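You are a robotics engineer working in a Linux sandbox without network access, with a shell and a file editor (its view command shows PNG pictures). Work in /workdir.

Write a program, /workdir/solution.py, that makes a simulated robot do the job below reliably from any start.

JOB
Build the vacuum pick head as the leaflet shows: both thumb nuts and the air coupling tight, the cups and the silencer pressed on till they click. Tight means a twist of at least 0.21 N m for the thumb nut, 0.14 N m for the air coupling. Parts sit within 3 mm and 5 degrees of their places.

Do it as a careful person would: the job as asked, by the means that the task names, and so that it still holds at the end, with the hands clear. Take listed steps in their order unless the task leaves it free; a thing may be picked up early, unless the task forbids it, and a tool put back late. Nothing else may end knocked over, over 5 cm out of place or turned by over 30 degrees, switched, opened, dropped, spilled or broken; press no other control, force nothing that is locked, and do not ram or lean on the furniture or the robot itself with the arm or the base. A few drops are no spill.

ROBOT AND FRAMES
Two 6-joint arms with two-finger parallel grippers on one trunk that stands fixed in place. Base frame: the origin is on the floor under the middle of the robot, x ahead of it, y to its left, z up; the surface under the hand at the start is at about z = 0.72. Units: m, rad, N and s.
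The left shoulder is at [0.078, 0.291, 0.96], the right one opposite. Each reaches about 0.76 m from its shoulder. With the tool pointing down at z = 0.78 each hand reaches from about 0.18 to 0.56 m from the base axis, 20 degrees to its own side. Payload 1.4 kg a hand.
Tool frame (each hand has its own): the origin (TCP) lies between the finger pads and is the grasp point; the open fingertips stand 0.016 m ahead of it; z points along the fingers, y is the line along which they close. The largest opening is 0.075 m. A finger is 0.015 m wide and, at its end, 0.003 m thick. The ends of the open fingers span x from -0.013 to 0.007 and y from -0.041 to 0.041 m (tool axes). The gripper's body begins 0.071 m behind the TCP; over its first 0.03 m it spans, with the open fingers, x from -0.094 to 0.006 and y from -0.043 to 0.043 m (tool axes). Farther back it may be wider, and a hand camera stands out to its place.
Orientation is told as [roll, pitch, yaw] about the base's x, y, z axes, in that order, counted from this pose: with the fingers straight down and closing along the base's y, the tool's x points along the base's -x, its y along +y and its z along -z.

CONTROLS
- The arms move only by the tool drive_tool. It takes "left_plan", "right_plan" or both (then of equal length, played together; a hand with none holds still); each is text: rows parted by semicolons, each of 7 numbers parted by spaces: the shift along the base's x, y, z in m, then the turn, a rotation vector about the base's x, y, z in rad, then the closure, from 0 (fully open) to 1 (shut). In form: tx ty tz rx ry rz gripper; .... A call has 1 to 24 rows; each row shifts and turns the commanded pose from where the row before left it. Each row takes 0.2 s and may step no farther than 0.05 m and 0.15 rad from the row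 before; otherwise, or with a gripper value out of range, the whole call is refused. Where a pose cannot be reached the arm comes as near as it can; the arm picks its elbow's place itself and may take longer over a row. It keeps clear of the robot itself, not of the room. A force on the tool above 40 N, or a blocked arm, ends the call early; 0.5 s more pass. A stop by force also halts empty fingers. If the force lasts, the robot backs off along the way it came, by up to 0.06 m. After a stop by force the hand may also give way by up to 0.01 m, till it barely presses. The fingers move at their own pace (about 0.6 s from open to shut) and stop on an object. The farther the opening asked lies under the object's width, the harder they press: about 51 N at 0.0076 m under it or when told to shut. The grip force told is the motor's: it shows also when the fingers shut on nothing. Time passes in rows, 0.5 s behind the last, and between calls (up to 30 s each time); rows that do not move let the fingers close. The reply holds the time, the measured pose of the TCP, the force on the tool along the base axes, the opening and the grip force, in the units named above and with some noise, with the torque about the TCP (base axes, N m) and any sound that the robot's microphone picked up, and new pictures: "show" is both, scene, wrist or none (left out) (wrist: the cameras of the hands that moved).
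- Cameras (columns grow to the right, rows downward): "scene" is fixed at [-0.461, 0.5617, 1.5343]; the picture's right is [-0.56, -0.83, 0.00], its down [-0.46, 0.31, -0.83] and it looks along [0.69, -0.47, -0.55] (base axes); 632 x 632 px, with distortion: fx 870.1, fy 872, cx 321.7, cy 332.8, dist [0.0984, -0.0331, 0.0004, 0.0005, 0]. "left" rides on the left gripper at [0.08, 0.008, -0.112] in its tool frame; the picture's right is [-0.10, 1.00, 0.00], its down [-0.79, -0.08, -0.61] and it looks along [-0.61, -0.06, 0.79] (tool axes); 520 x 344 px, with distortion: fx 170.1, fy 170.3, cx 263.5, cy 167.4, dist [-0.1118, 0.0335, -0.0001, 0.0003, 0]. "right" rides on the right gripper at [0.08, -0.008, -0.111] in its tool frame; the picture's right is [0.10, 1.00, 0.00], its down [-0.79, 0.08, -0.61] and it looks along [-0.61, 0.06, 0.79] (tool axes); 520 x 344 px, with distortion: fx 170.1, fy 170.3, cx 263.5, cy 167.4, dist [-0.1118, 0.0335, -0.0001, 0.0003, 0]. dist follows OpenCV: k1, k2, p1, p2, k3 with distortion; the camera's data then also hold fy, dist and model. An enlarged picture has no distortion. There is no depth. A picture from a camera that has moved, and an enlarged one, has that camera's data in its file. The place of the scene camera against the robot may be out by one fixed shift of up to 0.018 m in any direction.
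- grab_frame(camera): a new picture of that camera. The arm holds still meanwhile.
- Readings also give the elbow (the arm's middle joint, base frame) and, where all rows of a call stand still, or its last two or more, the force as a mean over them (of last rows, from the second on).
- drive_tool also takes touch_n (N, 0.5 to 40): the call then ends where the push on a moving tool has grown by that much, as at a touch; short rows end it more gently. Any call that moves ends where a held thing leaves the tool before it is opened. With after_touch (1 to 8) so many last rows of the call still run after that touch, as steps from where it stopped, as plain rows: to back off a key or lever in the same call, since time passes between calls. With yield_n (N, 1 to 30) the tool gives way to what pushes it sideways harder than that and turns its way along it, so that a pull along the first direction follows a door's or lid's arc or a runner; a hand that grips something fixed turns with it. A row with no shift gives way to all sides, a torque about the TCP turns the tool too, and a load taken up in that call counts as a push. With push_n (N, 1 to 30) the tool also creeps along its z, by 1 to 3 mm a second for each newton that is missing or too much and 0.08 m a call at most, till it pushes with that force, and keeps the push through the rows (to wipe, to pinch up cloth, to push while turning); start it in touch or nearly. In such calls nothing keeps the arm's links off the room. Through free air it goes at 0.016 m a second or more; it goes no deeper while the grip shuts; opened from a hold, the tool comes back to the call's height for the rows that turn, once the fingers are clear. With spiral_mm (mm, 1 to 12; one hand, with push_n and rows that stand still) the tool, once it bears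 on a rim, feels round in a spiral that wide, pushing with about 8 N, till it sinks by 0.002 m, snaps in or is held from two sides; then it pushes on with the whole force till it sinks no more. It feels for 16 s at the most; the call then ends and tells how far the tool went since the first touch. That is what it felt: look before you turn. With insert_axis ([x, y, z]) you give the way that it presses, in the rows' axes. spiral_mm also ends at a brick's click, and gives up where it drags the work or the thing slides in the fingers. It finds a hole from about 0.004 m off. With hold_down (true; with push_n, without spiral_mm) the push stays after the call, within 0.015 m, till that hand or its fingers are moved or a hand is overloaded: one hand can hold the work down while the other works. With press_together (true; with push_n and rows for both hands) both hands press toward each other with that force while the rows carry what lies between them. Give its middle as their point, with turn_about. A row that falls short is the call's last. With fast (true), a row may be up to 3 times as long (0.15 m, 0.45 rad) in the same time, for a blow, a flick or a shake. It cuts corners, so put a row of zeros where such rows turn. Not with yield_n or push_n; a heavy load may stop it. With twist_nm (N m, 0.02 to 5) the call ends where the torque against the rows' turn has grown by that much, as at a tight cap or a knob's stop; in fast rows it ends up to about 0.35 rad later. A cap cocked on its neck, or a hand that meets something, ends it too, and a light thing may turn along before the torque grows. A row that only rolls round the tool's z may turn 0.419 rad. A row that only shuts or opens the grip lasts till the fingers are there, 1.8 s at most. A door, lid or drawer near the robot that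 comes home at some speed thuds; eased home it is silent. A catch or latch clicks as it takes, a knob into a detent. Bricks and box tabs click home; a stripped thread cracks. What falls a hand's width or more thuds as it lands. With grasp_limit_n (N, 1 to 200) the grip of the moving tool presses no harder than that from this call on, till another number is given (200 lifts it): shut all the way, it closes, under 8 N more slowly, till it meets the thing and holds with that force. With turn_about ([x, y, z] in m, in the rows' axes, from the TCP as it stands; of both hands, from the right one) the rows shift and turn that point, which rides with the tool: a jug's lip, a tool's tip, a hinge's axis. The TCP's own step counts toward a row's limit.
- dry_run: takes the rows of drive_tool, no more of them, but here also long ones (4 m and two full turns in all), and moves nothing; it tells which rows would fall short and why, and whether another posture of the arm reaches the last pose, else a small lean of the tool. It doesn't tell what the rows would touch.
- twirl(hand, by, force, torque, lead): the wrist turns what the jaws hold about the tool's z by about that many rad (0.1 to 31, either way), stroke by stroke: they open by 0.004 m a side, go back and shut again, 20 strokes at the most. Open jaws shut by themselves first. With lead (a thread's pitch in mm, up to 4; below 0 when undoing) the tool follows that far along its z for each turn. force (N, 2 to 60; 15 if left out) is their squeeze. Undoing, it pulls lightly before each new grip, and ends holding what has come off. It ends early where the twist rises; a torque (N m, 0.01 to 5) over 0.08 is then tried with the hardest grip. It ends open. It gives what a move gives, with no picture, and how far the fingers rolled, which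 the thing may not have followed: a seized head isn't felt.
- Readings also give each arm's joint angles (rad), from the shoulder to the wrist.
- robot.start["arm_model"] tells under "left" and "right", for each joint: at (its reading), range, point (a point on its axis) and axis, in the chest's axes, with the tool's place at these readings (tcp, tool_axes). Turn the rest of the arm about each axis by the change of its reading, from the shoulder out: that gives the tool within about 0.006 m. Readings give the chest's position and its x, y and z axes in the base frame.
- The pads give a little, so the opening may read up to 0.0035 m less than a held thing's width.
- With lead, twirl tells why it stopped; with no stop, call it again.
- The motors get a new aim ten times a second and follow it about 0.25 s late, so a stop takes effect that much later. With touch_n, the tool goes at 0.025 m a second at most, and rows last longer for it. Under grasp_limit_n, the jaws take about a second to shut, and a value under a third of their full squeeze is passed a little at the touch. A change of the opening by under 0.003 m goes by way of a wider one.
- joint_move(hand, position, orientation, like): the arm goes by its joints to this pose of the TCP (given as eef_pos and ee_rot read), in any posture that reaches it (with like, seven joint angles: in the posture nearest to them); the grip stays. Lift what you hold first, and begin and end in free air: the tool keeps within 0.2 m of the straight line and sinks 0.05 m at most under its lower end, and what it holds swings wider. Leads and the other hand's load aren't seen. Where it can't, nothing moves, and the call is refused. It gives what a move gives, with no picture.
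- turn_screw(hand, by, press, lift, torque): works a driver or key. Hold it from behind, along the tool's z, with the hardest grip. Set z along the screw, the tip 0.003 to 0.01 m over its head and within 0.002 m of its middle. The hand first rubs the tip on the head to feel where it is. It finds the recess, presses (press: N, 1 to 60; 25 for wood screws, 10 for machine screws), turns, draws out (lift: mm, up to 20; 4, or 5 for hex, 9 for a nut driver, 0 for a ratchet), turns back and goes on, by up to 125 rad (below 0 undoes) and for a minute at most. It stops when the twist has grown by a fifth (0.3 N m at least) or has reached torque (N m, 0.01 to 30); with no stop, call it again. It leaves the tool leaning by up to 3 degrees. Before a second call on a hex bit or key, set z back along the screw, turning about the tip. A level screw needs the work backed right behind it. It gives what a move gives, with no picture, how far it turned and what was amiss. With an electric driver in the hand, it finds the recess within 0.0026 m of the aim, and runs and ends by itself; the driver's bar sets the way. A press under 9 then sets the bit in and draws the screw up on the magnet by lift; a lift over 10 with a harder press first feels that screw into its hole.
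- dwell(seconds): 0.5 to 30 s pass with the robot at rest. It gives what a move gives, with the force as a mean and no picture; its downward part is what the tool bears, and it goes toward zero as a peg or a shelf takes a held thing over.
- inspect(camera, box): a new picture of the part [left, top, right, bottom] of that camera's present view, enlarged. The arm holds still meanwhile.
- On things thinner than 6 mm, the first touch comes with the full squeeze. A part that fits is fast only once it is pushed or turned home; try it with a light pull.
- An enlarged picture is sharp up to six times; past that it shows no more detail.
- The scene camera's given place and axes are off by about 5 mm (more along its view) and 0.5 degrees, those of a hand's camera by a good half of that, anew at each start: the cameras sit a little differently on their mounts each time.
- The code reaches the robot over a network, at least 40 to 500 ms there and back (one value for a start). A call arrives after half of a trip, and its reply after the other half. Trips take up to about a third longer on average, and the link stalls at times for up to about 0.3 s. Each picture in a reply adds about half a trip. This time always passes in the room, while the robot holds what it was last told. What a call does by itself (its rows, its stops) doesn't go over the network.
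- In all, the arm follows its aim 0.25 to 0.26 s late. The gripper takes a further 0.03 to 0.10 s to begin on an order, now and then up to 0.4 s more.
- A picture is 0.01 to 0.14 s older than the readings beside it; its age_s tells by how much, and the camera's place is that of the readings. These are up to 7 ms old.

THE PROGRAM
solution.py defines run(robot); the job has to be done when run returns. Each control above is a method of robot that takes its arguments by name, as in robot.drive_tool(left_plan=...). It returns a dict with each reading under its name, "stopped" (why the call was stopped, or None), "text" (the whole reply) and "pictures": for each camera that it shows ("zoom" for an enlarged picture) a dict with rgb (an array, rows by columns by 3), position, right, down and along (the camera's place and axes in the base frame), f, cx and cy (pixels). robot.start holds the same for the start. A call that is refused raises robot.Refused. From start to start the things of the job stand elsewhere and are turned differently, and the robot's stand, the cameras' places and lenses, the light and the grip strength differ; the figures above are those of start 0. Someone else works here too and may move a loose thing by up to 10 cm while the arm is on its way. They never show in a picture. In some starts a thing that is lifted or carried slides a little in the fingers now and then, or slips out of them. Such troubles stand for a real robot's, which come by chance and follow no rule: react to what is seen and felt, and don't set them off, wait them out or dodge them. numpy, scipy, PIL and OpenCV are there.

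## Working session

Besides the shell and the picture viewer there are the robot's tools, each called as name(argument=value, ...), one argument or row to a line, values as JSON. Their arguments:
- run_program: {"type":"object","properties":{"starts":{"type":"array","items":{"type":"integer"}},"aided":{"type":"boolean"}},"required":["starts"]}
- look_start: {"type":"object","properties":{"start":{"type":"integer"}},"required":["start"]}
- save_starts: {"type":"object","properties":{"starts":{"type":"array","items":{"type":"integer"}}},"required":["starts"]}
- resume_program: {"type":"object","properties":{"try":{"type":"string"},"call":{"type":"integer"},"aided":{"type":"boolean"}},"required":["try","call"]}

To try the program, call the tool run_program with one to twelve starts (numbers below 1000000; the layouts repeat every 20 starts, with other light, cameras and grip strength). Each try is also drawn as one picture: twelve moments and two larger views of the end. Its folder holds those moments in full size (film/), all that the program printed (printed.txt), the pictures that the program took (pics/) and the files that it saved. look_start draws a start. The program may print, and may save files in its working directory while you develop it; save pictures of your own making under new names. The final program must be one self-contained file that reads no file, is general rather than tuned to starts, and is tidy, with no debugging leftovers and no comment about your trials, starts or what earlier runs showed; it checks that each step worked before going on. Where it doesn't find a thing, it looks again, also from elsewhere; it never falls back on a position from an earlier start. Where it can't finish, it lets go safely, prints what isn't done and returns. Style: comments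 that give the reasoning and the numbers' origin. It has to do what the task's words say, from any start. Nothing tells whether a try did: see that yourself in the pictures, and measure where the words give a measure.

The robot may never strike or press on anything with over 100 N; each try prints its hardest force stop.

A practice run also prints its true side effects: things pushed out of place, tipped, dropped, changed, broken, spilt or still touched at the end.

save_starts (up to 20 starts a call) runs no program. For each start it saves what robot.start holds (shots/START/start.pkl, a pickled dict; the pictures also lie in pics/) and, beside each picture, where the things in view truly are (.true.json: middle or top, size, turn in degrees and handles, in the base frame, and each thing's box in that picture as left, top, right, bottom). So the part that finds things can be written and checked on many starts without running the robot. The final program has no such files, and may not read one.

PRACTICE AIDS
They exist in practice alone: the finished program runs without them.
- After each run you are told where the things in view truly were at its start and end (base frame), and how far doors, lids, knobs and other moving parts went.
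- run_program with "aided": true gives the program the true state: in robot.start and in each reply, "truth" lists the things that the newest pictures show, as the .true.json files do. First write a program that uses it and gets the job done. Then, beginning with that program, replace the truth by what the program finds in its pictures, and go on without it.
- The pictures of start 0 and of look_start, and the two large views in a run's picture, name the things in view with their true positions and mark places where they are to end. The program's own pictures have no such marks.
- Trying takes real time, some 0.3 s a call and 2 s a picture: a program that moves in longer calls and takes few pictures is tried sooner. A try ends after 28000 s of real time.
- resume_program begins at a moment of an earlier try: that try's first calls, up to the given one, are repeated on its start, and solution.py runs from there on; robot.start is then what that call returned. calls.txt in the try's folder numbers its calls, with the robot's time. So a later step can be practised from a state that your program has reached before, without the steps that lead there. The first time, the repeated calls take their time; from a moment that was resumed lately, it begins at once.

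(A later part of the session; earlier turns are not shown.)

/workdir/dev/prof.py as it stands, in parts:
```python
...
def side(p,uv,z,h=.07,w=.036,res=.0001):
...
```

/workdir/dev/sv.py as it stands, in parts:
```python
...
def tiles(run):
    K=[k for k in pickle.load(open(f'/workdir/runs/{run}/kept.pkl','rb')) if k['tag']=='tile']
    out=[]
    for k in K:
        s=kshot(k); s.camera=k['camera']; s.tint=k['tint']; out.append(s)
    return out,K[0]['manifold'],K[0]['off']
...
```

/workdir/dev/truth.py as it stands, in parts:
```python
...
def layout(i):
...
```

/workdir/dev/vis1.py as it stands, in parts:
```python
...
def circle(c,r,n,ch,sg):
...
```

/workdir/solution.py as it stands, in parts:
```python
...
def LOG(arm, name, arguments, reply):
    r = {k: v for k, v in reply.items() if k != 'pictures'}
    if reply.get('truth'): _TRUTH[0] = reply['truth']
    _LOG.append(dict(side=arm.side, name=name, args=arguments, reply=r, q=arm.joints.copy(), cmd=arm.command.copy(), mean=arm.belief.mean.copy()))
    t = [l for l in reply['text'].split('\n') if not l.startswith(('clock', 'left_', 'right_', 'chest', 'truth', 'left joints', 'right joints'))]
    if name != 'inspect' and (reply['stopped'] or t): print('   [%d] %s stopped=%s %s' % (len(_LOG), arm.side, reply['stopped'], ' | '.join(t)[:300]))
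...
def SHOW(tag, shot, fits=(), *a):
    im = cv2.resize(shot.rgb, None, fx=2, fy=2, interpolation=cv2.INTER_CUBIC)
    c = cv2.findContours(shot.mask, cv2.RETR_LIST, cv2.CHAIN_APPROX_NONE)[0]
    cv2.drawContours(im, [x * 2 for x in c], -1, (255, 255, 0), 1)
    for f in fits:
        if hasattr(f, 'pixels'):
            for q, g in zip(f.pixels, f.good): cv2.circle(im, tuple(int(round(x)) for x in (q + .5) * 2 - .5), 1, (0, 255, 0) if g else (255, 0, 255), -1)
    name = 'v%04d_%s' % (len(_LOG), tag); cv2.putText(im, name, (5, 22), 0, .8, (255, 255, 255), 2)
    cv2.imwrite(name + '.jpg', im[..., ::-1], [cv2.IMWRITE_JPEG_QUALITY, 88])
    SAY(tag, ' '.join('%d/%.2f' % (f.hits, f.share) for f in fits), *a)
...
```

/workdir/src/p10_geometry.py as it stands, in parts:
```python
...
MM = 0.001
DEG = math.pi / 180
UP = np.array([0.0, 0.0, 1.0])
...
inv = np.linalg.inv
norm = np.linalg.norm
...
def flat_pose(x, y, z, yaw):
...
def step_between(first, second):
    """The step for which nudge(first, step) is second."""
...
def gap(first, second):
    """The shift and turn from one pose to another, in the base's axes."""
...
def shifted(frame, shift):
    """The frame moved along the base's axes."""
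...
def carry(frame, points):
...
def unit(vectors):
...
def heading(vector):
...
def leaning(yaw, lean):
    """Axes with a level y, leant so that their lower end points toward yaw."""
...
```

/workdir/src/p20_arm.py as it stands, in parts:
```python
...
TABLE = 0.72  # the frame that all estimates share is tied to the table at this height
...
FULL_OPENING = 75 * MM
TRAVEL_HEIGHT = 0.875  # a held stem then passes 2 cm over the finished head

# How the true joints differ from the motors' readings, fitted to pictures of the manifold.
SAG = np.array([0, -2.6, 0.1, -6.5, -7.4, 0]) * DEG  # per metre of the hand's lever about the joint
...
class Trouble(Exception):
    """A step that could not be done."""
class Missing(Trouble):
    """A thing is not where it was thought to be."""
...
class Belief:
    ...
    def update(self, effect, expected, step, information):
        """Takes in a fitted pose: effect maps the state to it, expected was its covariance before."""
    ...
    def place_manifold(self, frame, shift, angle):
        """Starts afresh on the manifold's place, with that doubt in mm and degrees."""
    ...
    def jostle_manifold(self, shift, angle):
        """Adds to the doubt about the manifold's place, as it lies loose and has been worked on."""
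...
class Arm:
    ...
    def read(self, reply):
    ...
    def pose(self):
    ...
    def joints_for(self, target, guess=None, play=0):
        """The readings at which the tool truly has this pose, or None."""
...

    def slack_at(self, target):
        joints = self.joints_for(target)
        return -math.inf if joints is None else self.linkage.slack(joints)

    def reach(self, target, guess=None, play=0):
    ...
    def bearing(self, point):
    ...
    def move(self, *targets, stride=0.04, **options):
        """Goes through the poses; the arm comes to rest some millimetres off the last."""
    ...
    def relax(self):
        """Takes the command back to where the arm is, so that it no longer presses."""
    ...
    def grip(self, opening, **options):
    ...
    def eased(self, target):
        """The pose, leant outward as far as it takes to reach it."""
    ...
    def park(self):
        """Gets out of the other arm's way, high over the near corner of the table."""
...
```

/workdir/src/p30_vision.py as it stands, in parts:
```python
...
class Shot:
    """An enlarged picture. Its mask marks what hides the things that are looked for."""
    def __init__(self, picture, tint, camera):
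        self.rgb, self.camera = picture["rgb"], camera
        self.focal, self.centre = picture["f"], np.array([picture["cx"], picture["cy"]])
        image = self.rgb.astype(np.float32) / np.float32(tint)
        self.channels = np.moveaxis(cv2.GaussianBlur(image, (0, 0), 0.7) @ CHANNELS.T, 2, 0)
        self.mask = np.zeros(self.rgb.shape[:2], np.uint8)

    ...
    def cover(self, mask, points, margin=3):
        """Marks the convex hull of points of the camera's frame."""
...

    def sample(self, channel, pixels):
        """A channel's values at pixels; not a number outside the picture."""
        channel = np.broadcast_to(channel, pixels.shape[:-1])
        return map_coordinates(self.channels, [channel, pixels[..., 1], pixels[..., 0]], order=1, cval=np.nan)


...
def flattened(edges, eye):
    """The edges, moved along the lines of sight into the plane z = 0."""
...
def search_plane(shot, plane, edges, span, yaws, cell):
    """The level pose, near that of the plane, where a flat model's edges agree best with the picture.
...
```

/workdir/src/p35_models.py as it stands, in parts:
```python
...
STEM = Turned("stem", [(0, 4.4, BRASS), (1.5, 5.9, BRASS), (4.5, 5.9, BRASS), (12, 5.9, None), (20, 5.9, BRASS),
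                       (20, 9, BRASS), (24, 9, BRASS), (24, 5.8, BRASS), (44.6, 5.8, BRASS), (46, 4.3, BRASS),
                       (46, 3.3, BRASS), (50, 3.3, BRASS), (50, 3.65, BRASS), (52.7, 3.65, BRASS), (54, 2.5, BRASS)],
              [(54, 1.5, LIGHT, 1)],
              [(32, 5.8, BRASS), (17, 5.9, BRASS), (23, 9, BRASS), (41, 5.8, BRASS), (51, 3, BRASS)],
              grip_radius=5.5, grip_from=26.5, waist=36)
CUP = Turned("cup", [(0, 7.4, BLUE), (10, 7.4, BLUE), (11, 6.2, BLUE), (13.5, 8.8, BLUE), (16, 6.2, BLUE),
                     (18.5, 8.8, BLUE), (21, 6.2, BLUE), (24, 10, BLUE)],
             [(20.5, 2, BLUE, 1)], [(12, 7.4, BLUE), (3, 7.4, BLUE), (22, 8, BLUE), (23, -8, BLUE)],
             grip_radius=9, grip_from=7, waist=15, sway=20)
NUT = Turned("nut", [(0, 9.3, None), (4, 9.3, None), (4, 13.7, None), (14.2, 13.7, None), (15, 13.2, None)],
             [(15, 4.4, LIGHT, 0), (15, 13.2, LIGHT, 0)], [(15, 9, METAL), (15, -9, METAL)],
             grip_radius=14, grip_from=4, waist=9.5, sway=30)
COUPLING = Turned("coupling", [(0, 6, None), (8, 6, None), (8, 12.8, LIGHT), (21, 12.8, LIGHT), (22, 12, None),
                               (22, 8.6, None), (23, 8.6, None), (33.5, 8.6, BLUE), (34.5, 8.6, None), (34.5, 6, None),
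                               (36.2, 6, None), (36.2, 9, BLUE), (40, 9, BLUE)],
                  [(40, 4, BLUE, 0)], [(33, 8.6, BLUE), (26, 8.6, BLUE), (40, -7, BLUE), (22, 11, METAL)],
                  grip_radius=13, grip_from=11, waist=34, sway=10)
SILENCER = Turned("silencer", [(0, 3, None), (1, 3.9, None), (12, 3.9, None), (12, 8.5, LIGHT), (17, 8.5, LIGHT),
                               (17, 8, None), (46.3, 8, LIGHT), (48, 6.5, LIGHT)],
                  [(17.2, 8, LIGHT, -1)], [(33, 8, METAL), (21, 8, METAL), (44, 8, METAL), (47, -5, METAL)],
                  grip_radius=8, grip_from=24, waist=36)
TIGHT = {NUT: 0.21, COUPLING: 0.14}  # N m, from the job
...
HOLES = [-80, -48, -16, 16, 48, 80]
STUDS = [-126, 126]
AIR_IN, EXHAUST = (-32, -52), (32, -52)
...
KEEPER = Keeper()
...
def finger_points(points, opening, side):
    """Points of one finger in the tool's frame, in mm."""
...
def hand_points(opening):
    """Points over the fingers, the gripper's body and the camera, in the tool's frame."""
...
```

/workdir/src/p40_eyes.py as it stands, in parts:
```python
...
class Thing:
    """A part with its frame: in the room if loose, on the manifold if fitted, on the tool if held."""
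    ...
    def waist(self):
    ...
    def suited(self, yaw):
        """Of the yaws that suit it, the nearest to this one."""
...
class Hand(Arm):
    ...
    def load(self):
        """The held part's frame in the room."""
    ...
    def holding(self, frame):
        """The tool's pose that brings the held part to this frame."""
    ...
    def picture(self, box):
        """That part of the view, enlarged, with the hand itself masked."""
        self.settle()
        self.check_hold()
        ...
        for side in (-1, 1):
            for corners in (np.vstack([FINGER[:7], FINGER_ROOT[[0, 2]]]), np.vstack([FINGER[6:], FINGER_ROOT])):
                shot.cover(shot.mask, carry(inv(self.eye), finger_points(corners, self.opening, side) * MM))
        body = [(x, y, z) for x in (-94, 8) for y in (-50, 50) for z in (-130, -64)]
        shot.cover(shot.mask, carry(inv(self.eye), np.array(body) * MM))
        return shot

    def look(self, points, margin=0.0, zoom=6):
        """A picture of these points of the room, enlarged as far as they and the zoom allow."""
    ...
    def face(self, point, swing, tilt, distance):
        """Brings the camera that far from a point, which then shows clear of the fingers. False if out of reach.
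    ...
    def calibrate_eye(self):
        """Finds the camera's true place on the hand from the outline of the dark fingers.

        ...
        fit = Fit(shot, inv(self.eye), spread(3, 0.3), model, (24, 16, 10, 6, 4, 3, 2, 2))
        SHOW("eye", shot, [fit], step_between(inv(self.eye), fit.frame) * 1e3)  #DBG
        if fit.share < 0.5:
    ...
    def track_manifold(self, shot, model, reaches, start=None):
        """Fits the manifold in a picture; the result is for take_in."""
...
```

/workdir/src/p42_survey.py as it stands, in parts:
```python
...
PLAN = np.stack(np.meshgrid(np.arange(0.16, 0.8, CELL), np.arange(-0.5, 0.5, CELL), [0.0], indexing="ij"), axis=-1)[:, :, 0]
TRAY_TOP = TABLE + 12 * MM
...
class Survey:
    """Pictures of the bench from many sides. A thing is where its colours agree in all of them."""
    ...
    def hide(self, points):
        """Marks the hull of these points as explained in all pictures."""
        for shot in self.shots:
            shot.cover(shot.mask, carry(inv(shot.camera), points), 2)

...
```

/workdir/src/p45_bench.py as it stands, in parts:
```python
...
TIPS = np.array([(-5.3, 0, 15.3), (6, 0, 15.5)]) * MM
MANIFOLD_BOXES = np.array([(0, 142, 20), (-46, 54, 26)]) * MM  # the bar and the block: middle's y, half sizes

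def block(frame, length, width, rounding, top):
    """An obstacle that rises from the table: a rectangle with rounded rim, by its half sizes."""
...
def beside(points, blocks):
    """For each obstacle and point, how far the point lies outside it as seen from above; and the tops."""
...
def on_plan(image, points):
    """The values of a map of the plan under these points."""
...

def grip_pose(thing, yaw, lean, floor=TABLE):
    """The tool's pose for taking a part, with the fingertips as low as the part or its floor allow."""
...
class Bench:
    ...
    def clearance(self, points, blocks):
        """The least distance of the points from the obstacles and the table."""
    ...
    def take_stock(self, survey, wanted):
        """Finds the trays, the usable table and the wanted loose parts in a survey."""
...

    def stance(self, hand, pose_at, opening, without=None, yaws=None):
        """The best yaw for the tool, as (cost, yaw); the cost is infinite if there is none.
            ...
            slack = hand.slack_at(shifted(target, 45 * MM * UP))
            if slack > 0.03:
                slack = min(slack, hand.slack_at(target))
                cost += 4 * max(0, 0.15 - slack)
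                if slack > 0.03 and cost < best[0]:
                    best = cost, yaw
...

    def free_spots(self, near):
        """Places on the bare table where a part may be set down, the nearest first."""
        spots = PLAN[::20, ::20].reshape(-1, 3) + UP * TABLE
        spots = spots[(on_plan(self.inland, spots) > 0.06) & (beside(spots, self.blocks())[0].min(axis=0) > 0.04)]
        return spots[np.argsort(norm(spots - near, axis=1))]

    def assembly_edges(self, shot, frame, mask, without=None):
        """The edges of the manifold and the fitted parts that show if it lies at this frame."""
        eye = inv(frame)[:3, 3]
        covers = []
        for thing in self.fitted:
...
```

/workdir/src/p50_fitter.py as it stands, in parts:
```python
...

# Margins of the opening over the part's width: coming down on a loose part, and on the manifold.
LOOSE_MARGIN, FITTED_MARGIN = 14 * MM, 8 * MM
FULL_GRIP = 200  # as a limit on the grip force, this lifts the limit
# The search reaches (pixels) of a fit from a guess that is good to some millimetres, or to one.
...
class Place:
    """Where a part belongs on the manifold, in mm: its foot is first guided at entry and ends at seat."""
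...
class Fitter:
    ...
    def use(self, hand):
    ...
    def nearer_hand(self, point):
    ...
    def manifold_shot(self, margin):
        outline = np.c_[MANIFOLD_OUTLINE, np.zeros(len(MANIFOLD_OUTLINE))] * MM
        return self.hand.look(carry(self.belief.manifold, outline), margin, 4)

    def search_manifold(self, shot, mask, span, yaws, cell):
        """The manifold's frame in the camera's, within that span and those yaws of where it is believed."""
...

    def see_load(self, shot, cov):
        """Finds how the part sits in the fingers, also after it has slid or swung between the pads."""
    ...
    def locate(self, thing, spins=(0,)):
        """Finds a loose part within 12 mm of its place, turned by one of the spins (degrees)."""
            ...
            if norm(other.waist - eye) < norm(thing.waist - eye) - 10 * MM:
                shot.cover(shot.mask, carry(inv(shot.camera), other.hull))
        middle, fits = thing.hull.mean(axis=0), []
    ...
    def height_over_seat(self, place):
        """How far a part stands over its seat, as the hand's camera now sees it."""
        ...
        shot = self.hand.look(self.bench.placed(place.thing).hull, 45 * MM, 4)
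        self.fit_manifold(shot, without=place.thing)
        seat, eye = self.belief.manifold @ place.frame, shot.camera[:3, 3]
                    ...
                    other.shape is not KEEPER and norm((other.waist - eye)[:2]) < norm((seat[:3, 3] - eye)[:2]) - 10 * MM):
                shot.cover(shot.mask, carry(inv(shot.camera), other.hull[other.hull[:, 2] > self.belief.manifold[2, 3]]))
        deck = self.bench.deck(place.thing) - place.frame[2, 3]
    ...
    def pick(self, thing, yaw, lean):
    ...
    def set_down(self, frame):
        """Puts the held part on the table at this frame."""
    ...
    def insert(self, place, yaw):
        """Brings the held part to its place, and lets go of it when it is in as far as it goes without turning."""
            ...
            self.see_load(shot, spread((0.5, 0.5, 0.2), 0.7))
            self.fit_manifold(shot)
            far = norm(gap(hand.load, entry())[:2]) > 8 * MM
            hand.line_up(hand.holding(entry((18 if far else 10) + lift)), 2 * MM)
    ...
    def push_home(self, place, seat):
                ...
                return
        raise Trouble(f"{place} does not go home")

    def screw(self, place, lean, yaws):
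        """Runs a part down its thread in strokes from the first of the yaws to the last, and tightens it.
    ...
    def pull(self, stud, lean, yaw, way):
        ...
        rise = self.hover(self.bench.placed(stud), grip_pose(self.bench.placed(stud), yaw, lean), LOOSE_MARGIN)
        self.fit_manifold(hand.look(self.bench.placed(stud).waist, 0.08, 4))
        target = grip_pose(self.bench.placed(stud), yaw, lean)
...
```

```bash
cd /workdir && python3 - <<'EOF'
def sub(f,a,b,n=1):
    s=open(f).read(); assert s.count(a)>=1,(f,a); open(f,'w').write(s.replace(a,b,n))
f='src/p50_fitter.py'
s=open(f).read()
i=s.index('    def search_manifold('); j=s.index('    def see_load(')
s=s[:i]+'''    def search_manifold(self, shot, span, yaws, cell):
        """The manifold's frame in the camera's, within that span and those yaws of where it is believed."""
        plane = inv(shot.camera) @ self.belief.manifold
        edges = self.bench.assembly_edges(shot, plane)
        if len(edges) < 50:
            return plane
        return search_plane(shot, plane, flattened(edges, inv(plane)[:3, 3]), span, yaws * DEG, cell)[1]

    def fit_manifold(self, shot, span=0.0, least=0.65, without=None):
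        """Takes the manifold's place in a picture into the belief, if that least share of its edges is found."""
        start = inv(shot.camera) @ self.belief.manifold
        if span:
            start = self.search_manifold(shot, span, np.arange(-9, 10, 1.5), 1.5 * MM)
        edges = self.bench.assembly_edges(shot, start, without)
        fit = self.hand.track_manifold(shot, lambda frame: edges, (8, 5, 3, 2, 2), start)
        SHOW("man", shot, [fit], span, fit.evidence[2] * U6, bad=fit.share < 0.78)  #DBG
        if fit.share < least or fit.hits < 60:
            return False
        self.belief.update(*fit.evidence)
        return True

    def follow_manifold(self, shot, without=None):
        """The same for a manifold that may have been pushed a little."""
        if not self.fit_manifold(shot, without=without):
            self.belief.jostle_manifold(8, 3)
            if not self.fit_manifold(shot, 15 * MM, without=without):
                raise Missing("the manifold is not where it was")

'''+s[j:]
s=s.replace("self.fit_manifold(shot, without=place.thing)","self.follow_manifold(shot, place.thing)")
s=s.replace('''            self.fit_manifold(shot)
            far''','''            shot.hide(carry(hand.load, shape.hull), 4)
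            self.follow_manifold(shot)
            far''')
s=s.replace("self.fit_manifold(hand.look(self.bench","self.follow_manifold(hand.look(self.bench")
s=s.replace("shot.cover(shot.mask, carry(inv(shot.camera), other.hull))","shot.hide(other.hull)")
s=s.replace("shot.cover(shot.mask, carry(inv(shot.camera), other.hull[other.hull[:, 2] > self.belief.manifold[2, 3]]))","shot.hide(other.hull[other.hull[:, 2] > self.belief.manifold[2, 3]])")
s=s.replace('''        return self.hand.look(carry(self.belief.manifold, outline), margin, 4)
''','''        shot = self.hand.look(carry(self.belief.manifold, outline), margin, 4)
        if self.hand.held:
            shot.hide(carry(self.hand.load, self.hand.held.shape.hull), 6)
        return shot
''')
s=s.replace('''        raise Trouble(f"{place} does not go home")''','''        if gap(seat, hand.load)[2] > 2 * MM:
            raise Trouble(f"{place} does not go home")''')
s=s.replace('''# Margins of the opening over the part's width: coming down on a loose part, and on the manifold.
LOOSE_MARGIN, FITTED_MARGIN = 14 * MM, 8 * MM
''','')
open(f,'w').write(s)
sub('src/p30_vision.py','''    def sample(self, channel''','''    def hide(self, points, margin=3):
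        """Masks the convex hull of points of the room."""
        self.cover(self.mask, carry(inv(self.camera), points), margin)

    def sample(self, channel''')
sub('src/p42_survey.py','shot.cover(shot.mask, carry(inv(shot.camera), points), 2)','shot.hide(points, 2)')
f='src/p40_eyes.py'
sub(f,'shot.cover(shot.mask, carry(inv(self.eye), finger_points(corners, self.opening, side) * MM))','shot.hide(carry(self.pose, finger_points(corners, self.opening, side) * MM))')
sub(f,'shot.cover(shot.mask, carry(inv(self.eye), np.array(body) * MM))','shot.hide(carry(self.pose, np.array(body) * MM))')
f='src/p45_bench.py'
sub(f,'def assembly_edges(self, shot, frame, mask, without=None):','def assembly_edges(self, shot, frame, without=None):')
sub(f,'''        eye = inv(frame)[:3, 3]
        covers = []''','''        eye, mask = inv(frame)[:3, 3], shot.mask
        covers = []''')
sub(f,'''MANIFOLD_BOXES =''','''# Margins of the opening over a part's width: where it stands loose, and among the others on the manifold.
LOOSE_MARGIN, FITTED_MARGIN = 14 * MM, 8 * MM
MANIFOLD_BOXES =''')
sub(f,'def stance(self, hand, pose_at, opening, without=None, yaws=None):','def stance(self, hand, pose_at, opening, without=None, yaws=None, least=0.03):')
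sub(f,'''            if slack > 0.03:
                slack = min''','''            if slack > least:
                slack = min''')
sub(f,'if slack > 0.03 and cost','if slack > least and cost')
sub(f,'''    def free_spots(self, near):
        """Places on the bare table where a part may be set down, the nearest first."""
        spots = PLAN[::20, ::20].reshape(-1, 3) + UP * TABLE
        spots = spots[(on_plan(self.inland, spots) > 0.06) & (beside(spots, self.blocks())[0].min(axis=0) > 0.04)]
        return spots[np.argsort(norm(spots - near, axis=1))]
''','''    def gripping(self, hand, thing, lean, margin, yaws=None, without=None):
        """The stance in which a hand grips a thing with that lean."""
        floor = self.floor(thing.waist)
        return self.stance(hand, lambda yaw: grip_pose(thing, yaw, lean, floor), 2 * thing.shape.grip_radius + margin,
                           without or thing, yaws or thing.yaws())

    def free_spots(self, room):
        """Places on the bare table, well within its rim, with that much room round them."""
        spots = PLAN[::10, ::10].reshape(-1, 3) + UP * TABLE
        return spots[(on_plan(self.inland, spots) > room + 0.02) & (beside(spots, self.blocks())[0].min(axis=0) > room)]
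''')
f='src/p20_arm.py'
sub(f,'''    def slack_at(self, target):
        joints = self.joints_for(target)
''','''    def slack_at(self, target):
        # The wrist lies 0.17 m behind the tool's origin; a quick test spares most hopeless searches.
        joints = None if self.distance(carry(target, -0.17 * UP)) > 0.54 else self.joints_for(target)
''')
EOF
cat > src/p55_job.py <<'EOF'
# ---------------------------------------------------------------- the job

LEANS = np.arange(0, 41, 8) * DEG  # a lean gains about 4 mm of reach for each degree
# A lying part is taken with the tool leant toward its foot, as far as the table lets the camera down.
# Leant back by the rest of a right angle, the tool then holds it upright.
RAISING_LEANS = np.array([46, 40]) * DEG
SURVEY_SPOTS = {"left": [(0.37, 0.27), (0.58, 0.27), (0.37, 0)], "right": [(0.37, -0.27), (0.58, -0.27), (0.53, 0)]}
SURVEY_BOX = [153, 10, 373, 156]  # the part of the view above the fingers


class Job(Fitter):
    """Decides what is done next, and by which hand."""

    def __init__(self, robot):
        super().__init__(robot)
        self.steps = [[Place(STEM, x, 0, 0, -20) for x in HOLES],  # in the leaflet's order
                      [Place(KEEPER, 0, 0, 26, 4)],
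                      [Place(NUT, x, 0, 24, 12) for x in STUDS],
                      [Place(CUP, x, 0, 34, 26) for x in HOLES],
                      [Place(COUPLING, *AIR_IN, 0, -8)],
                      [Place(SILENCER, *EXHAUST, 0, -12)]]
        self.places = sum(self.steps, [])
        self.surveys = 0

    def seat(self, place):
        """A part as it would stand in the room at that place."""
        return Thing(place.shape, self.belief.manifold @ place.frame)

    # ---- finding out where everything is

    def prepare(self):
        for hand in self.hands:
            hand.park()
        self.belief.place_manifold(flat_pose(0.5, 0, 0, 0), 50, 10)  # the middle of what the hands reach
        for hand in self.hands:
            self.use(hand)
            hand.calibrate_eye()
            if hand is self.hands[0]:
                self.find_manifold(180)
            self.calibrate_arm()
        self.survey()

    def find_manifold(self, sweep):
        """Searches 17 cm and so many degrees round the manifold's believed place, from several sides if need be."""
        believed = self.belief.manifold
        for swing, tilt in ((0, 25), (35, 30), (-35, 30), (0, 45)):
            if self.hand.face(believed[:3, 3], swing, tilt, 0.34):
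                shot = self.manifold_shot(0.1)
                found = self.search_manifold(shot, 0.17, np.arange(-sweep, sweep, 5), 2.5 * MM)
                self.belief.place_manifold(shot.camera @ found, 50, 10)
                if self.fit_manifold(self.manifold_shot(0.04), 0.03, least=0.75):
                    return
                self.belief.place_manifold(believed, 50, 10)
        raise Trouble("the manifold is not found")

    def calibrate_arm(self):
        """Looks at the manifold from postures like those of the work, which shows how the joints are off."""
        hand, seen = self.hand, 0
        for along, swing, tilt, distance in ((0, 0, 25, 0.3), (0.07, 0, 30, 0.25), (0.07, 50, 25, 0.23),
                                             (0, -45, 40, 0.23), (-0.05, 10, 50, 0.23)):
            manifold = self.belief.manifold
            point = manifold[:3, 3] + manifold[:3, 0] * np.sign(manifold[1, 0]) * hand.sign * along
            if hand.face(point, swing, tilt, distance):
                span = 0.015 if seen else 0.05
                seen += self.fit_manifold(self.manifold_shot(span + 0.01), span, least=0.75)
        if seen < 3:
            raise Trouble(f"the {hand.side} hand does not see the manifold")

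    def survey(self):
        """Takes stock of the loose parts, each time from other sides."""
        swings = [(-40, 40), (-15, 60), (-60, 15)][self.surveys % 3]
        self.surveys += 1
        shots = []
        for hand in sorted(self.hands, key=lambda hand: hand is not self.hand):
            self.use(hand)
            for spot in SURVEY_SPOTS[hand.side]:
                shots += [hand.picture(SURVEY_BOX) for swing in swings if hand.face(np.r_[spot, TRAY_TOP], swing, 30, 0.36)]
                swings = swings[::-1]
        KEEP_SURVEY(self, shots)  #DBG
        wanted = {step[0].shape: sum(not place.thing for place in step) for step in self.steps}
        self.bench.take_stock(Survey(shots), wanted)
        for thing in [thing for thing in self.bench.loose if not thing.stands]:
            self.examine(thing)
        STOCK(self)  #DBG

    def examine(self, thing):
        """Looks at a lying part from two sides, to tell its ends apart and to find its slope."""
        self.use(self.nearer_hand(thing.waist))
        spins = (0, -15, 15, 180, 165, 195)
        for swing in (-45, 45):
            try:
                if self.hand.face(thing.waist, swing, 30, 0.2):
                    self.locate(thing, spins)
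                    spins = (0,)
            except Missing:
                continue
        if len(spins) > 1:
            self.bench.loose.remove(thing)

    # ---- planning

    def ways_to_take(self, place):
        """Yields (cost, hand, part, yaw, lean) for the ways to take a part for this place.

        Best is a grip that also suits the place. Otherwise the part will be set down and taken anew.
        """
        for hand in self.hands:
            things = [thing for thing in self.bench.loose if thing.shape is place.shape]
            for lean in LEANS:
                putting = self.bench.gripping(hand, self.seat(place), lean, FITTED_MARGIN)[0]
                for thing in things:
                    cost, yaw = self.bench.gripping(hand, thing, lean, LOOSE_MARGIN)
                    cost += 2 * lean + 2 * hand.distance(thing.waist) + (min(putting, 10) if thing.stands else 30)
                    yield cost, hand, thing, yaw, lean
            for thing in things:
                for lean in () if thing.stands else RAISING_LEANS:
                    cost, yaw = self.bench.gripping(hand, thing, lean, LOOSE_MARGIN, thing.yaws()[:1])
                    yield cost + 20 - 2 * lean, hand, thing, yaw, lean

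    def fetch(self, place):
        """Gets a part into a hand that can bring it to the place. Returns the tool's yaw for that."""
        for _ in range(4):
            if not self.hand.held:
                cost, hand, *way = min(self.ways_to_take(place), key=lambda way: way[0], default=(math.inf, None))
                if cost == math.inf:
                    raise Missing(f"no {place.shape.name} is found within reach")
                SAY("plan", str(place), hand.side, cost, way[0].waist, way[1] / DEG, way[2] / DEG)  #DBG
                self.use(hand)
                self.pick(*way)
            hand, seat = self.hand, self.seat(place)
            yaws = seat.yaws() and [seat.suited(heading(hand.load[:3, 0]))]  # the long plate is not swung round
            _, yaw = self.bench.stance(hand, lambda yaw: hand.holding(flat_pose(*seat.frame[:3, 3], yaw)),
                                       2 * place.shape.grip_radius + FITTED_MARGIN, yaws=yaws, least=-0.02)
            if yaw is not None:
                return yaw
            self.lay_aside(self.nearer_hand(seat.waist))
        raise Trouble(f"no grip suits {place}")

    def lay_aside(self, taker):
        """Sets the held part down for that hand to take: upright if possible, else lying with its foot ahead."""
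        hand, shape = self.hand, self.hand.held.shape
        spots = self.bench.free_spots(shape.radius + 20 * MM)
        spots = spots[np.minimum(hand.distance(spots), taker.distance(spots)) > 0.24]
        spots = spots[np.argsort(np.maximum(hand.distance(spots), taker.distance(spots)))][:60]
        opening = 2 * shape.radius + LOOSE_MARGIN
        for tilt in np.unique([0, shape.sway / 2, shape.sway]):
            for spot in spots:
                upright = lambda yaw: resting(shape, spot, leaning(yaw, tilt))
                cost, yaw = self.bench.stance(hand, lambda yaw: hand.holding(upright(yaw)), opening)
                if cost < 2:
                    return self.set_down(upright(yaw))
        slope = math.atan2(hand.load[2, 0], hand.load[2, 2])
        for swing in (0, 35, -35, 70, -70):
            for spot in spots:
                yaw = hand.bearing(spot) + swing * DEG + math.pi * (slope > 0)
                thing = Thing(shape, resting(shape, spot, leaning(yaw, math.copysign(math.pi / 2, slope))))
                if (self.bench.stance(hand, lambda _: hand.holding(thing.frame), opening, yaws=[yaw])[1] is not None
                        and self.bench.gripping(hand, thing, RAISING_LEANS[0], LOOSE_MARGIN, thing.yaws()[:1])[0] < 2):
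                    return self.set_down(thing.frame)
        raise Trouble(f"there is no place to set the {shape.name} down")

    def stroke_for(self, place):
        """The hand, the lean and the two yaws of the longest stroke that turns a part at its place."""
        seat, blocks = self.seat(place), self.bench.blocks(place.thing)
        points = hand_points(2 * place.shape.grip_radius + FITTED_MARGIN + 2 * MM)
        strokes = []
        for hand in self.hands:
            swings = np.arange(100, -101, -10)
            yaws = hand.bearing(seat.waist) + swings * DEG
            for lean in LEANS:
                targets = [grip_pose(seat, yaw, lean) for yaw in yaws]
                free = [self.bench.clearance(carry(target, points), blocks) > 2 * MM and hand.slack_at(target) > 0.06
                        for target in targets]
                strokes += [(swings[i] - swings[j] - 0.1 * abs(swings[i] + swings[j]) - 2 * lean / DEG, hand, lean, yaws[[i, j]])
                            for i in range(len(free)) for j in range(i + 3, min(i + 15, len(free))) if all(free[i:j + 1])]
        if not strokes:
            raise Trouble(f"no hand can turn {place}")
        return max(strokes, key=lambda stroke: stroke[0])[1:]

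    # ---- working

    def work(self):
        self.prepare()
        self.draw_near()
        for step in self.steps:
            # The farthest place first: it needs the most lean, which the nearest part allows best.
            hand = min(self.hands, key=lambda hand: sum(
                hand.distance(thing.waist) for thing in self.bench.loose if thing.shape is step[0].shape))
            for place in sorted(step, key=lambda place: -hand.distance(self.seat(place).waist)):
                self.fill(place)

    def draw_near(self):
        pass

    def fill(self, place):
        for attempt in range(6):
            try:
                if attempt:
                    self.recover(place)
                if not place.thing:
                    self.insert(place, self.fetch(place))
                if place.shape in TIGHT:
                    hand, lean, yaws = self.stroke_for(place)
                    SAY("strokes", hand.side, lean / DEG, (yaws - hand.bearing(self.seat(place).waist)) / DEG)  #DBG
                    self.use(hand)
                    self.screw(place, lean, yaws)
                height = self.height_over_seat(place)
                if height < 2 * MM:
                    place.done = True
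                    DONE(self, place, height)  #DBG
                    return
                raise Trouble(f"{place} stands {height / MM:.0f} mm too high")
            except Trouble as trouble:
                print(f"Not yet: {trouble}.")
                SAY("TROUBLE", trouble)  #DBG
        raise Trouble(f"{place} could not be fitted")

    def back_off(self):
        """Takes the hand straight up out of whatever it was doing."""
        hand = self.hand
        hand.relax()
        if not hand.held:
            hand.grip(min(FULL_OPENING, hand.opening + FITTED_MARGIN))
        if hand.pose[2, 3] < TRAVEL_HEIGHT - 0.03:
            hand.move(hand.eased(shifted(hand.pose, UP * 45 * MM)), stride=12 * MM)

    def recover(self, place):
        """Finds out afresh how things stand. A part that is not down at its place counts as loose again."""
        self.back_off()
        self.find_manifold(45)
        if place.thing:
            self.use(self.nearer_hand(self.seat(place).waist))
            self.hand.face(self.seat(place).waist, 0, 45, 0.2)
            try:
                height = self.height_over_seat(place)
                if height < (place.depth if place.shape in TIGHT else 2 * MM):
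                    return
                self.bench.loose.append(Thing(place.shape, shifted(self.seat(place).frame, UP * height)))
                return
            except Missing:
                height = math.inf
            finally:
                if height >= (place.depth if place.shape in TIGHT else 2 * MM):
                    self.bench.fitted.remove(place.thing)
                    place.thing = None
        if not self.hand.held:
            self.survey()

    def leave(self):
        """Puts down what is still held, and takes the hands clear."""
        self.back_off()
        if self.hand.held:
            self.lay_aside(self.hand)
        self.hand.park()
EOF
cat > src/p60_run.py <<'EOF'
def run(robot):
    job = Job(robot)
    START(job, robot)  #DBG
    for stage in (job.work, job.leave):
        try:
            stage()
        except (Trouble, robot.Refused) as trouble:
            print(f"Stopped: {trouble}.")
        except Exception: import traceback; print(traceback.format_exc()[-1500:])  #DBG
    left = [str(place) for place in job.places if not place.done]
    print("Not done: " + "; ".join(left) + "." if left else "The pick head is built.")
    SAVE()  #DBG
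EOF
python3 - <<'EOF'
def sub(f,a,b,n=1):
    s=open(f).read(); assert s.count(a)>=1,(f,a); open(f,'w').write(s.replace(a,b,n))
sub('/workdir/src/p45_bench.py','''def grip_pose(''','''def resting(shape, spot, axes):
    """The frame with these axes at which a part has its middle over a spot and touches the spot's height."""
    hull = shape.hull @ axes.T
    return pose(spot - (*hull.mean(axis=0)[:2], hull[:, 2].min()), axes)


def grip_pose(''')
EOF
cat > dev/dbg.py <<'EOF'
import pickle as _pk, os as _os, time as _time
np.set_printoptions(suppress=True, precision=2, linewidth=200)
U6 = np.r_[[1e3] * 3, [1 / DEG] * 3]
_LOG = []; _SHOTS = []; _TRUTH = [None]; _CLOCK = [0.]; _TRACE = []; VERBOSE = [0]; _G = {}; _T0 = _time.process_time()
def _fmt(x): return '%.2f' % x if isinstance(x, (float, np.floating)) else np.array2string(x, precision=3 if np.abs(x).max() < .9 else 1) if isinstance(x, np.ndarray) else str(x)
def SAY(*a):
    _TRACE.append('[%d %.0fs] ' % (len(_LOG), _CLOCK[0]) + ' '.join(_fmt(x) for x in a))
    if _G.get('echo'): print(_TRACE[-1])
def LOG(arm, name, arguments, reply):
    r = {k: v for k, v in reply.items() if k not in ('pictures', 'text', 'truth')}
    if reply.get('truth'): _TRUTH[0] = reply['truth']
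    _CLOCK[0] = reply.get('clock', _CLOCK[0])
    _LOG.append(dict(side=arm.side, name=name, args=arguments, reply=r, q=arm.joints.copy(), cmd=arm.command.copy(), mean=arm.belief.mean.copy()))
    t = [l for l in reply['text'].split('\n') if not l.startswith(('clock', 'left_', 'right_', 'chest', 'truth', 'left joints', 'right joints'))]
    if name != 'inspect' and (reply['stopped'] or t): SAY('REPLY', arm.side, reply['stopped'], ' | '.join(t)[:300])
def SHOW(tag, shot, fits=(), *a, bad=False):
    SAY(tag, ' '.join('%d/%.2f' % (f.hits, f.share) for f in fits), *a, 'PIC' if bad else '')
    if not (bad or VERBOSE[0]): return
    im = cv2.resize(shot.rgb, None, fx=2, fy=2, interpolation=cv2.INTER_CUBIC)
    c = cv2.findContours(shot.mask, cv2.RETR_LIST, cv2.CHAIN_APPROX_NONE)[0]
    cv2.drawContours(im, [x * 2 for x in c], -1, (255, 255, 0), 1)
    for f in fits:
        if hasattr(f, 'pixels'):
            for q, g in zip(f.pixels, f.good): cv2.circle(im, tuple(int(round(x)) for x in (q + .5) * 2 - .5), 1, (0, 255, 0) if g else (255, 0, 255), -1)
    name = 'v%04d_%s' % (len(_LOG), tag); cv2.putText(im, name, (5, 22), 0, .8, (255, 255, 255), 2)
    cv2.imwrite(name + '.jpg', im[..., ::-1], [cv2.IMWRITE_JPEG_QUALITY, 80])
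def KEEP(tag, **k): _SHOTS.append(dict(tag=tag, n=len(_LOG), **k))
def KEEP_SURVEY(job, shots):
    for s in shots: KEEP('survey%d' % job.surveys, rgb=cv2.imencode('.jpg', s.rgb, [cv2.IMWRITE_JPEG_QUALITY, 95])[1], f=s.focal, c=s.centre, mask=cv2.imencode('.png', s.mask)[1], tint=s.tint, camera=s.camera, mean=job.belief.mean.copy(), fitted=[(t.shape.name, t.frame) for t in job.bench.fitted])
def STOCK(job):
    L = job.bench.loose
    SAY('stock', ' '.join('%s:%d' % (n, sum(t.shape.name == n for t in L)) for n in ('stem', 'keeper', 'nut', 'cup', 'coupling', 'silencer')), 'least %.2f' % min([getattr(t, 'score', 1) for t in L] + [1]), 'lying', [(t.shape.name, t.waist.round(3), t.frame[:3, 2].round(2)) for t in L if not t.stands])
def TRUE(shape, frame, r=.03):
    return [t['centre'] + [t['yaw'], t['tilt']] for t in _TRUTH[0] or [] if (shape.name if shape else 'nut') in t['name'] and norm(np.array(t['centre'][:2]) - frame[:2, 3]) < r][:2]
def DONE(job, place, height):
    m = [t['centre'][:2] + [t['yaw']] for t in _TRUTH[0] or [] if 'manifold' in t['name']]
    SAY('DONE', str(place), height * 1e3, m)
def START(job, robot): _G['job'] = job
def SAVE():
    SAY('cpu', _time.process_time() - _T0)
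    open('trace.txt', 'w').write('\n'.join(_TRACE) + '\n')
    _pk.dump(_LOG, open('log.pkl', 'wb'))
    if _SHOTS: _pk.dump(_SHOTS, open('kept.pkl', 'wb'))
EOF
python3 - <<'EOF'
def sub(f,a,b,n=1):
    s=open(f).read(); assert s.count(a)>=1,(f,a); open(f,'w').write(s.replace(a,b,n))
sub('/workdir/src/p30_vision.py','''        image = self.rgb.astype''','''        self.tint = tint  #DBG
        image = self.rgb.astype''')
sub('/workdir/src/p40_eyes.py','step_between(inv(self.eye), fit.frame) * 1e3)','step_between(inv(self.eye), fit.frame) * U6, bad=fit.share < 0.6)')
EOF
cat > dev/load.py <<'EOF'
import glob,pickle
for _f in sorted(glob.glob('/workdir/src/p*.py')):
    exec(compile(open(_f).read(),_f,'exec'))
    if 'p10' in _f: exec(open('/workdir/dev/dbg.py').read())
_G['echo']=1
def kshot(k):
    rgb=k['rgb'] if k['rgb'].ndim==3 else cv2.imdecode(k['rgb'],1)
    s=Shot(dict(rgb=rgb,f=k['f'],cx=k['c'][0],cy=k['c'][1]),k['tint'],k.get('camera'))
    if 'mask' in k: s.mask=k['mask'].copy() if k['mask'].shape==rgb.shape[:2] else cv2.imdecode(k['mask'],0)
    return s
class FakeRobot:
    def __init__(s,i): s.start=pickle.load(open(f'/workdir/shots/{i%20}/start.pkl','rb'))
EOF
cat > dev/planall.py <<'EOF'
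exec(open('/workdir/dev/load.py').read())
import sys,time; sys.path.insert(0,'/workdir/dev')
from truth import layout
def world(i):
    J=Job(FakeRobot(i)); L=layout(i); m=L['vacuum manifold'][0]; B=J.bench
    J.belief.place_manifold(flat_pose(*m['centre'][:2], .754, m['yaw'] * DEG) @ pose((0, .026, 0)),1,1)
    for nm, sh, z in (('brass stem', STEM, .732), ('suction cup', CUP, .732), ('thumb nut', NUT, .732), ('keeper plate', KEEPER, .736)):
        B.loose += [Thing(sh, flat_pose(*t['centre'][:2], z, t['yaw'] * DEG)) for t in L[nm]]
    S=sorted([t.frame[:3,3] for t in B.loose if t.shape is STEM],key=lambda p:p[0]); d=unit((S[4]+S[5]-S[0]-S[1]))*.05
    B.loose+=[Thing(COUPLING,pose(S[4]+d+UP*.0035)),Thing(SILENCER,pose(S[5]+d))]
    top=[t for t in B.loose if t.shape is KEEPER][0].frame
    B.keeper_rest = [block(top, 95 * MM, 8 * MM, 0, TABLE + 16 * MM)] + [block(top @ pose((x * MM, 0, 0)), 8 * MM, 26 * MM, 0, TABLE + 24 * MM) for x in (-95, 95)]
    return J
def plan(J):
    out=[]
    for step in J.steps:
        hand = min(J.hands, key=lambda hand: sum(hand.distance(t.waist) for t in J.bench.loose if t.shape is step[0].shape)); o=[]
        for place in sorted(step, key=lambda place: -hand.distance(J.seat(place).waist)):
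            c,h,t,y,l=min(J.ways_to_take(place),key=lambda w:w[0])
            o.append('%s%d%s'%(h.side[0],round(l/DEG),'X' if c==math.inf else 'R' if c>10 else '!' if c-2*l>2.2 else ''))
            J.bench.loose.remove(t); place.thing=Thing(place.shape,place.frame); J.bench.fitted.append(place.thing)
            if place.shape in TIGHT:
                try: h,l,ys=J.stroke_for(place); o[-1]+='(%s%d %d)'%(h.side[0],round(l/DEG),round((ys[0]-ys[1])/DEG))
                except Trouble: o[-1]+='(XX)'
        out.append(step[0].shape.name[:4]+' '+' '.join(o))
    return ' | '.join(out)
if __name__=='__main__':
    for i in map(int,sys.argv[1:]):
        t=time.time(); print(i,plan(world(i)),'%.0fs'%(time.time()-t),flush=True)
EOF
python3 build.py && (python3 dev/planall.py 0 1 2 3 4 5 6 7 8 9 > /tmp/a.txt 2>&1 & python3 dev/planall.py 10 11 12 13 14 15 16 17 18 19 > /tmp/b.txt 2>&1; wait; cat /tmp/a.txt /tmp/b.txt)
```

```text
1964 lines
0 stem l24 l16 l0 l8 l0 l0 | keep r0 | nut r24(l0 140) r0(r0 140) | cup r16 r0 r0 r0 r0 r0 | coup l0(r16 140) | sile l0 15s
1 stem r32 r40 l40 l40 l32 l32 | keep l40! | nut r40(l24 120) r24(r32 120) | cup r32 r32 r32 r32 r32 r24 | coup l24(r24 140) | sile l40 14s
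2 stem l0 l8 l8 l0 l0 l0 | keep l0 | nut r32(l0 140) r0(r0 140) | cup r24 r24 r0 r8 r0 r0 | coup l0(r16 140) | sile l0 17s
3 stem l16 l16 l0 l0 l8 l0 | keep l0 | nut r40(l0 140) r8(r0 140) | cup r32 r24 r24 r16 r8 r0 | coup l0(r16 140) | sile l0 16s
4 stem l40 l40 l32 l24 l16 l0 | keep r0 | nut r16(l0 140) r8(r8 140) | cup r0 r0 r0 r0 r8 r0 | coup l16(r16 140) | sile l32 15s
5 stem l24 l16 l16 l8 l8 l0 | keep r0 | nut r24(l0 140) r0(r0 140) | cup r16 r0 r8 r0 r0 r0 | coup l8(r16 140) | sile l8 16s
6 stem l32 l32 l24 l24 l16 l16 | keep r8 | nut r24(l8 140) r0(r0 140) | cup r24 r16 r0 r0 r0 r0 | coup l40(r16 140) | sile l32 19s
7 stem l24 l24 l16 l16 l0 l8 | keep l0 | nut r40(l8 140) r24(r0 140) | cup r32 r32 r24 r16 r16 r16 | coup l32(r24 100) | sile l24 18s
8 stem l24 l24 l16 l16 l8 l8 | keep l0 | nut r40(l8 140) r8(r0 140) | cup r32 r24 r24 r16 r0 r0 | coup l0(r16 140) | sile l8 16s
9 stem l40 l40 l32 l24 l24 l32 | keep l24 | nut r40(l8 140) r24(r40 140) | cup r32 r32 r32 r32 r24 r24 | coup l40(r16 140) | sile l40 16s
10 stem l32 l24 l24 l24 l24 l16 | keep r40! | nut r24R(l24 140) r24(r32 140) | cup l40 r0R r40 r40 r32 r32 | coup l8(l16 140) | sile l16 16s
11 stem l40 l32 l32 l24 l16 l16 | keep l24 | nut r40(l0 140) r32(r40 120) | cup r40 r32 r32 r32 r32 r32 | coup l40(XX) | sile l32 16s
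12 stem l40 l40 l32 l32 l32 l32 | keep r40! | nut r0R(l40 100) r24(r32 120) | cup l32 l40 l40 r40 r40 r32 | coup l24(l32 140) | sile l24 12s
13 stem l16 l8 l8 l0 l0 l0 | keep l0 | nut r32(l0 140) r0(r0 140) | cup r24 r24 r16 r0 r0 r0 | coup l16(r16 140) | sile l0 15s
14 stem l32 l32 l24 l16 l16 l8 | keep r0 | nut r24(l0 140) r16(r0 140) | cup r16 r0 r0 r0 r0 r8 | coup l32(r16 140) | sile l24 17s
15 stem l40 l32 l32 l24 l24 l16 | keep r8 | nut r32(l16 140) r0(r0 140) | cup r24 r24 r16 r0 r0 r0 | coup l16(r16 140) | sile l24 16s
16 stem l32 l24 l16 l0 l0 l0 | keep l8 | nut r32(l0 140) r8(r8 140) | cup r24 r24 r24 r16 r0 r0 | coup l0(r16 140) | sile l0 15s
17 stem l32 l24 l24 l16 l0 l8 | keep r8 | nut r24(l0 140) r8(r0 140) | cup r24 r16 r0 r0 r0 r0 | coup l32(r16 140) | sile l24 15s
18 stem l8 l8 l8 l8 l0 l0 | keep l0 | nut l40(l8 140) r0(r0 140) | cup l24 r40 r32 r24 r24 r16 | coup l8(l16 140) | sile l0 15s
19 stem l32 l24 l24 l16 l16 l16 | keep l24 | nut r0R(l8 140) r16(r24 140) | cup l24 r40 r40 r32 r32 r24 | coup l16(l16 140) | sile l16 17s
```

run_program(
  starts=[0,5],
  aided=true,
)

```text
start 0: the program ran to its end; ended at 472 s after 341 calls; force stops 0; side effects: none; picture: runs/028_start0/film.png
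truly, at the start (base frame, m): vacuum manifold middle [0.42, -0.013, 0.749], turned -92.0 degrees; brass stem middle [0.325, 0.308, 0.759], turned -103.0 degrees; brass stem middle [0.314, 0.259, 0.759], turned -103.0 degrees; brass stem middle [0.392, 0.293, 0.759], turned 161.0 degrees; brass stem middle [0.362, 0.248, 0.759], turned -103.0 degrees; brass stem middle [0.433, 0.273, 0.759], turned 150.0 degrees; brass stem middle [0.411, 0.236, 0.759], turned -103.0 degrees; keeper plate middle [0.294, -0.051, 0.74], turned -95.0 degrees; suction cup middle [0.377, -0.239, 0.744], turned -90.0 degrees; suction cup middle [0.377, -0.289, 0.744], turned -90.0 degrees; suction cup middle [0.427, -0.239, 0.744], turned -90.0 degrees; suction cup middle [0.427, -0.289, 0.744], turned -90.0 degrees; suction cup middle [0.477, -0.239, 0.744], turned -90.0 degrees; suction cup middle [0.47, -0.28, 0.744], turned -123.0 degrees; thumb nut middle [0.527, -0.239, 0.739], turned -90.0 degrees; thumb nut middle [0.527, -0.289, 0.739], turned -90.0 degrees
truly, at the end (base frame, m): vacuum manifold middle [0.42, -0.013, 0.749], turned -92.0 degrees; brass stem middle [0.444, -0.062, 0.761], turned -150.0 degrees; brass stem middle [0.445, -0.029, 0.761], turned -36.0 degrees; brass stem middle [0.446, 0.003, 0.761], turned 124.0 degrees; brass stem middle [0.444, -0.094, 0.761], turned -141.0 degrees; brass stem middle [0.449, 0.067, 0.761], turned 123.0 degrees; brass stem middle [0.447, 0.035, 0.761], turned -129.0 degrees; keeper plate middle [0.446, -0.014, 0.762], turned -92.0 degrees; suction cup middle [0.377, -0.239, 0.744], turned -90.0 degrees; suction cup middle [0.377, -0.289, 0.744], turned -90.0 degrees; suction cup middle [0.427, -0.239, 0.744], turned -90.0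 degrees; suction cup middle [0.427, -0.289, 0.744], turned -90.0 degrees; suction cup middle [0.477, -0.239, 0.744], turned -90.0 degrees; suction cup middle [0.47, -0.28, 0.744], turned -123.0 degrees; thumb nut middle [0.527, -0.239, 0.739], turned -90.0 degrees; thumb nut middle [0.297, -0.305, 0.727], turned -142.0 degrees
Not yet: the manifold is not where it was.
Not yet: the manifold is not where it was.
Not yet: the manifold is not where it was.
Not yet: the manifold is not where it was.
Not yet: the manifold is not where it was.
Not yet: the manifold is not where it was.
Stopped: the nut at -126 mm along the manifold could not be fitted.
Not done: the nut at -126 mm along the manifold; the nut at +126 mm along the manifold; the cup at -80 mm along the manifold; the cup at -48 mm along the manifold; the cup at -16 mm along the manifold; the cup at +16 mm along the manifold; the cup at +48 mm along the manifold; the cup at +80 mm along the manifold; the coupling at -32 mm along the manifold; the silencer at +32 mm along the manifold.

start 5: the program ran to its end; ended at 526 s after 358 calls; force stops 0; side effects: none; picture: runs/028_start5/film.png
truly, at the start (base frame, m): vacuum manifold middle [0.422, -0.031, 0.749], turned -102.0 degrees; brass stem middle [0.411, 0.287, 0.759], turned -80.0 degrees; brass stem middle [0.419, 0.238, 0.759], turned -80.0 degrees; brass stem middle [0.46, 0.295, 0.759], turned -80.0 degrees; brass stem middle [0.469, 0.246, 0.759], turned -80.0 degrees; brass stem middle [0.51, 0.304, 0.759], turned -80.0 degrees; brass stem middle [0.518, 0.254, 0.759], turned -80.0 degrees; keeper plate middle [0.263, 0.033, 0.74], turned -90.0 degrees; suction cup middle [0.278, -0.243, 0.744], turned -92.0 degrees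; suction cup middle [0.276, -0.293, 0.744], turned -92.0 degrees; suction cup middle [0.317, -0.233, 0.744], turned 133.0 degrees; suction cup middle [0.326, -0.295, 0.744], turned -92.0 degrees; suction cup middle [0.378, -0.247, 0.744], turned -92.0 degrees; suction cup middle [0.376, -0.297, 0.744], turned -92.0 degrees; thumb nut middle [0.428, -0.249, 0.739], turned -92.0 degrees; thumb nut middle [0.426, -0.299, 0.739], turned -92.0 degrees
truly, at the end (base frame, m): vacuum manifold middle [0.422, -0.031, 0.749], turned -102.0 degrees; brass stem middle [0.431, -0.115, 0.761], turned -127.0 degrees; brass stem middle [0.437, -0.083, 0.761], turned -117.0 degrees; brass stem middle [0.445, -0.052, 0.761], turned -122.0 degrees; brass stem middle [0.451, -0.021, 0.761], turned -113.0 degrees; brass stem middle [0.458, 0.011, 0.761], turned -117.0 degrees; brass stem middle [0.465, 0.041, 0.761], turned -68.0 degrees; keeper plate middle [0.448, -0.036, 0.762], turned -102.0 degrees; suction cup middle [0.278, -0.243, 0.744], turned -92.0 degrees; suction cup middle [0.276, -0.293, 0.744], turned -92.0 degrees; suction cup middle [0.317, -0.233, 0.744], turned 133.0 degrees; suction cup middle [0.326, -0.295, 0.744], turned -92.0 degrees; suction cup middle [0.378, -0.247, 0.744], turned -92.0 degrees; suction cup middle [0.376, -0.297, 0.744], turned -92.0 degrees; thumb nut middle [0.428, -0.249, 0.739], turned -92.0 degrees; thumb nut middle [0.283, -0.179, 0.727], turned -32.0 degrees
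Not yet: the manifold is not where it was.
Not yet: the manifold is not where it was.
Not yet: the manifold is not where it was.
Not yet: the manifold is not where it was.
Not yet: the manifold is not where it was.
Not yet: the manifold is not where it was.
Stopped: the nut at -126 mm along the manifold could not be fitted.
Not done: the nut at -126 mm along the manifold; the nut at +126 mm along the manifold; the cup at -80 mm along the manifold; the cup at -48 mm along the manifold; the cup at -16 mm along the manifold; the cup at +16 mm along the manifold; the cup at +48 mm along the manifold; the cup at +80 mm along the manifold; the coupling at -32 mm along the manifold; the silencer at +32 mm along the manifold.
```

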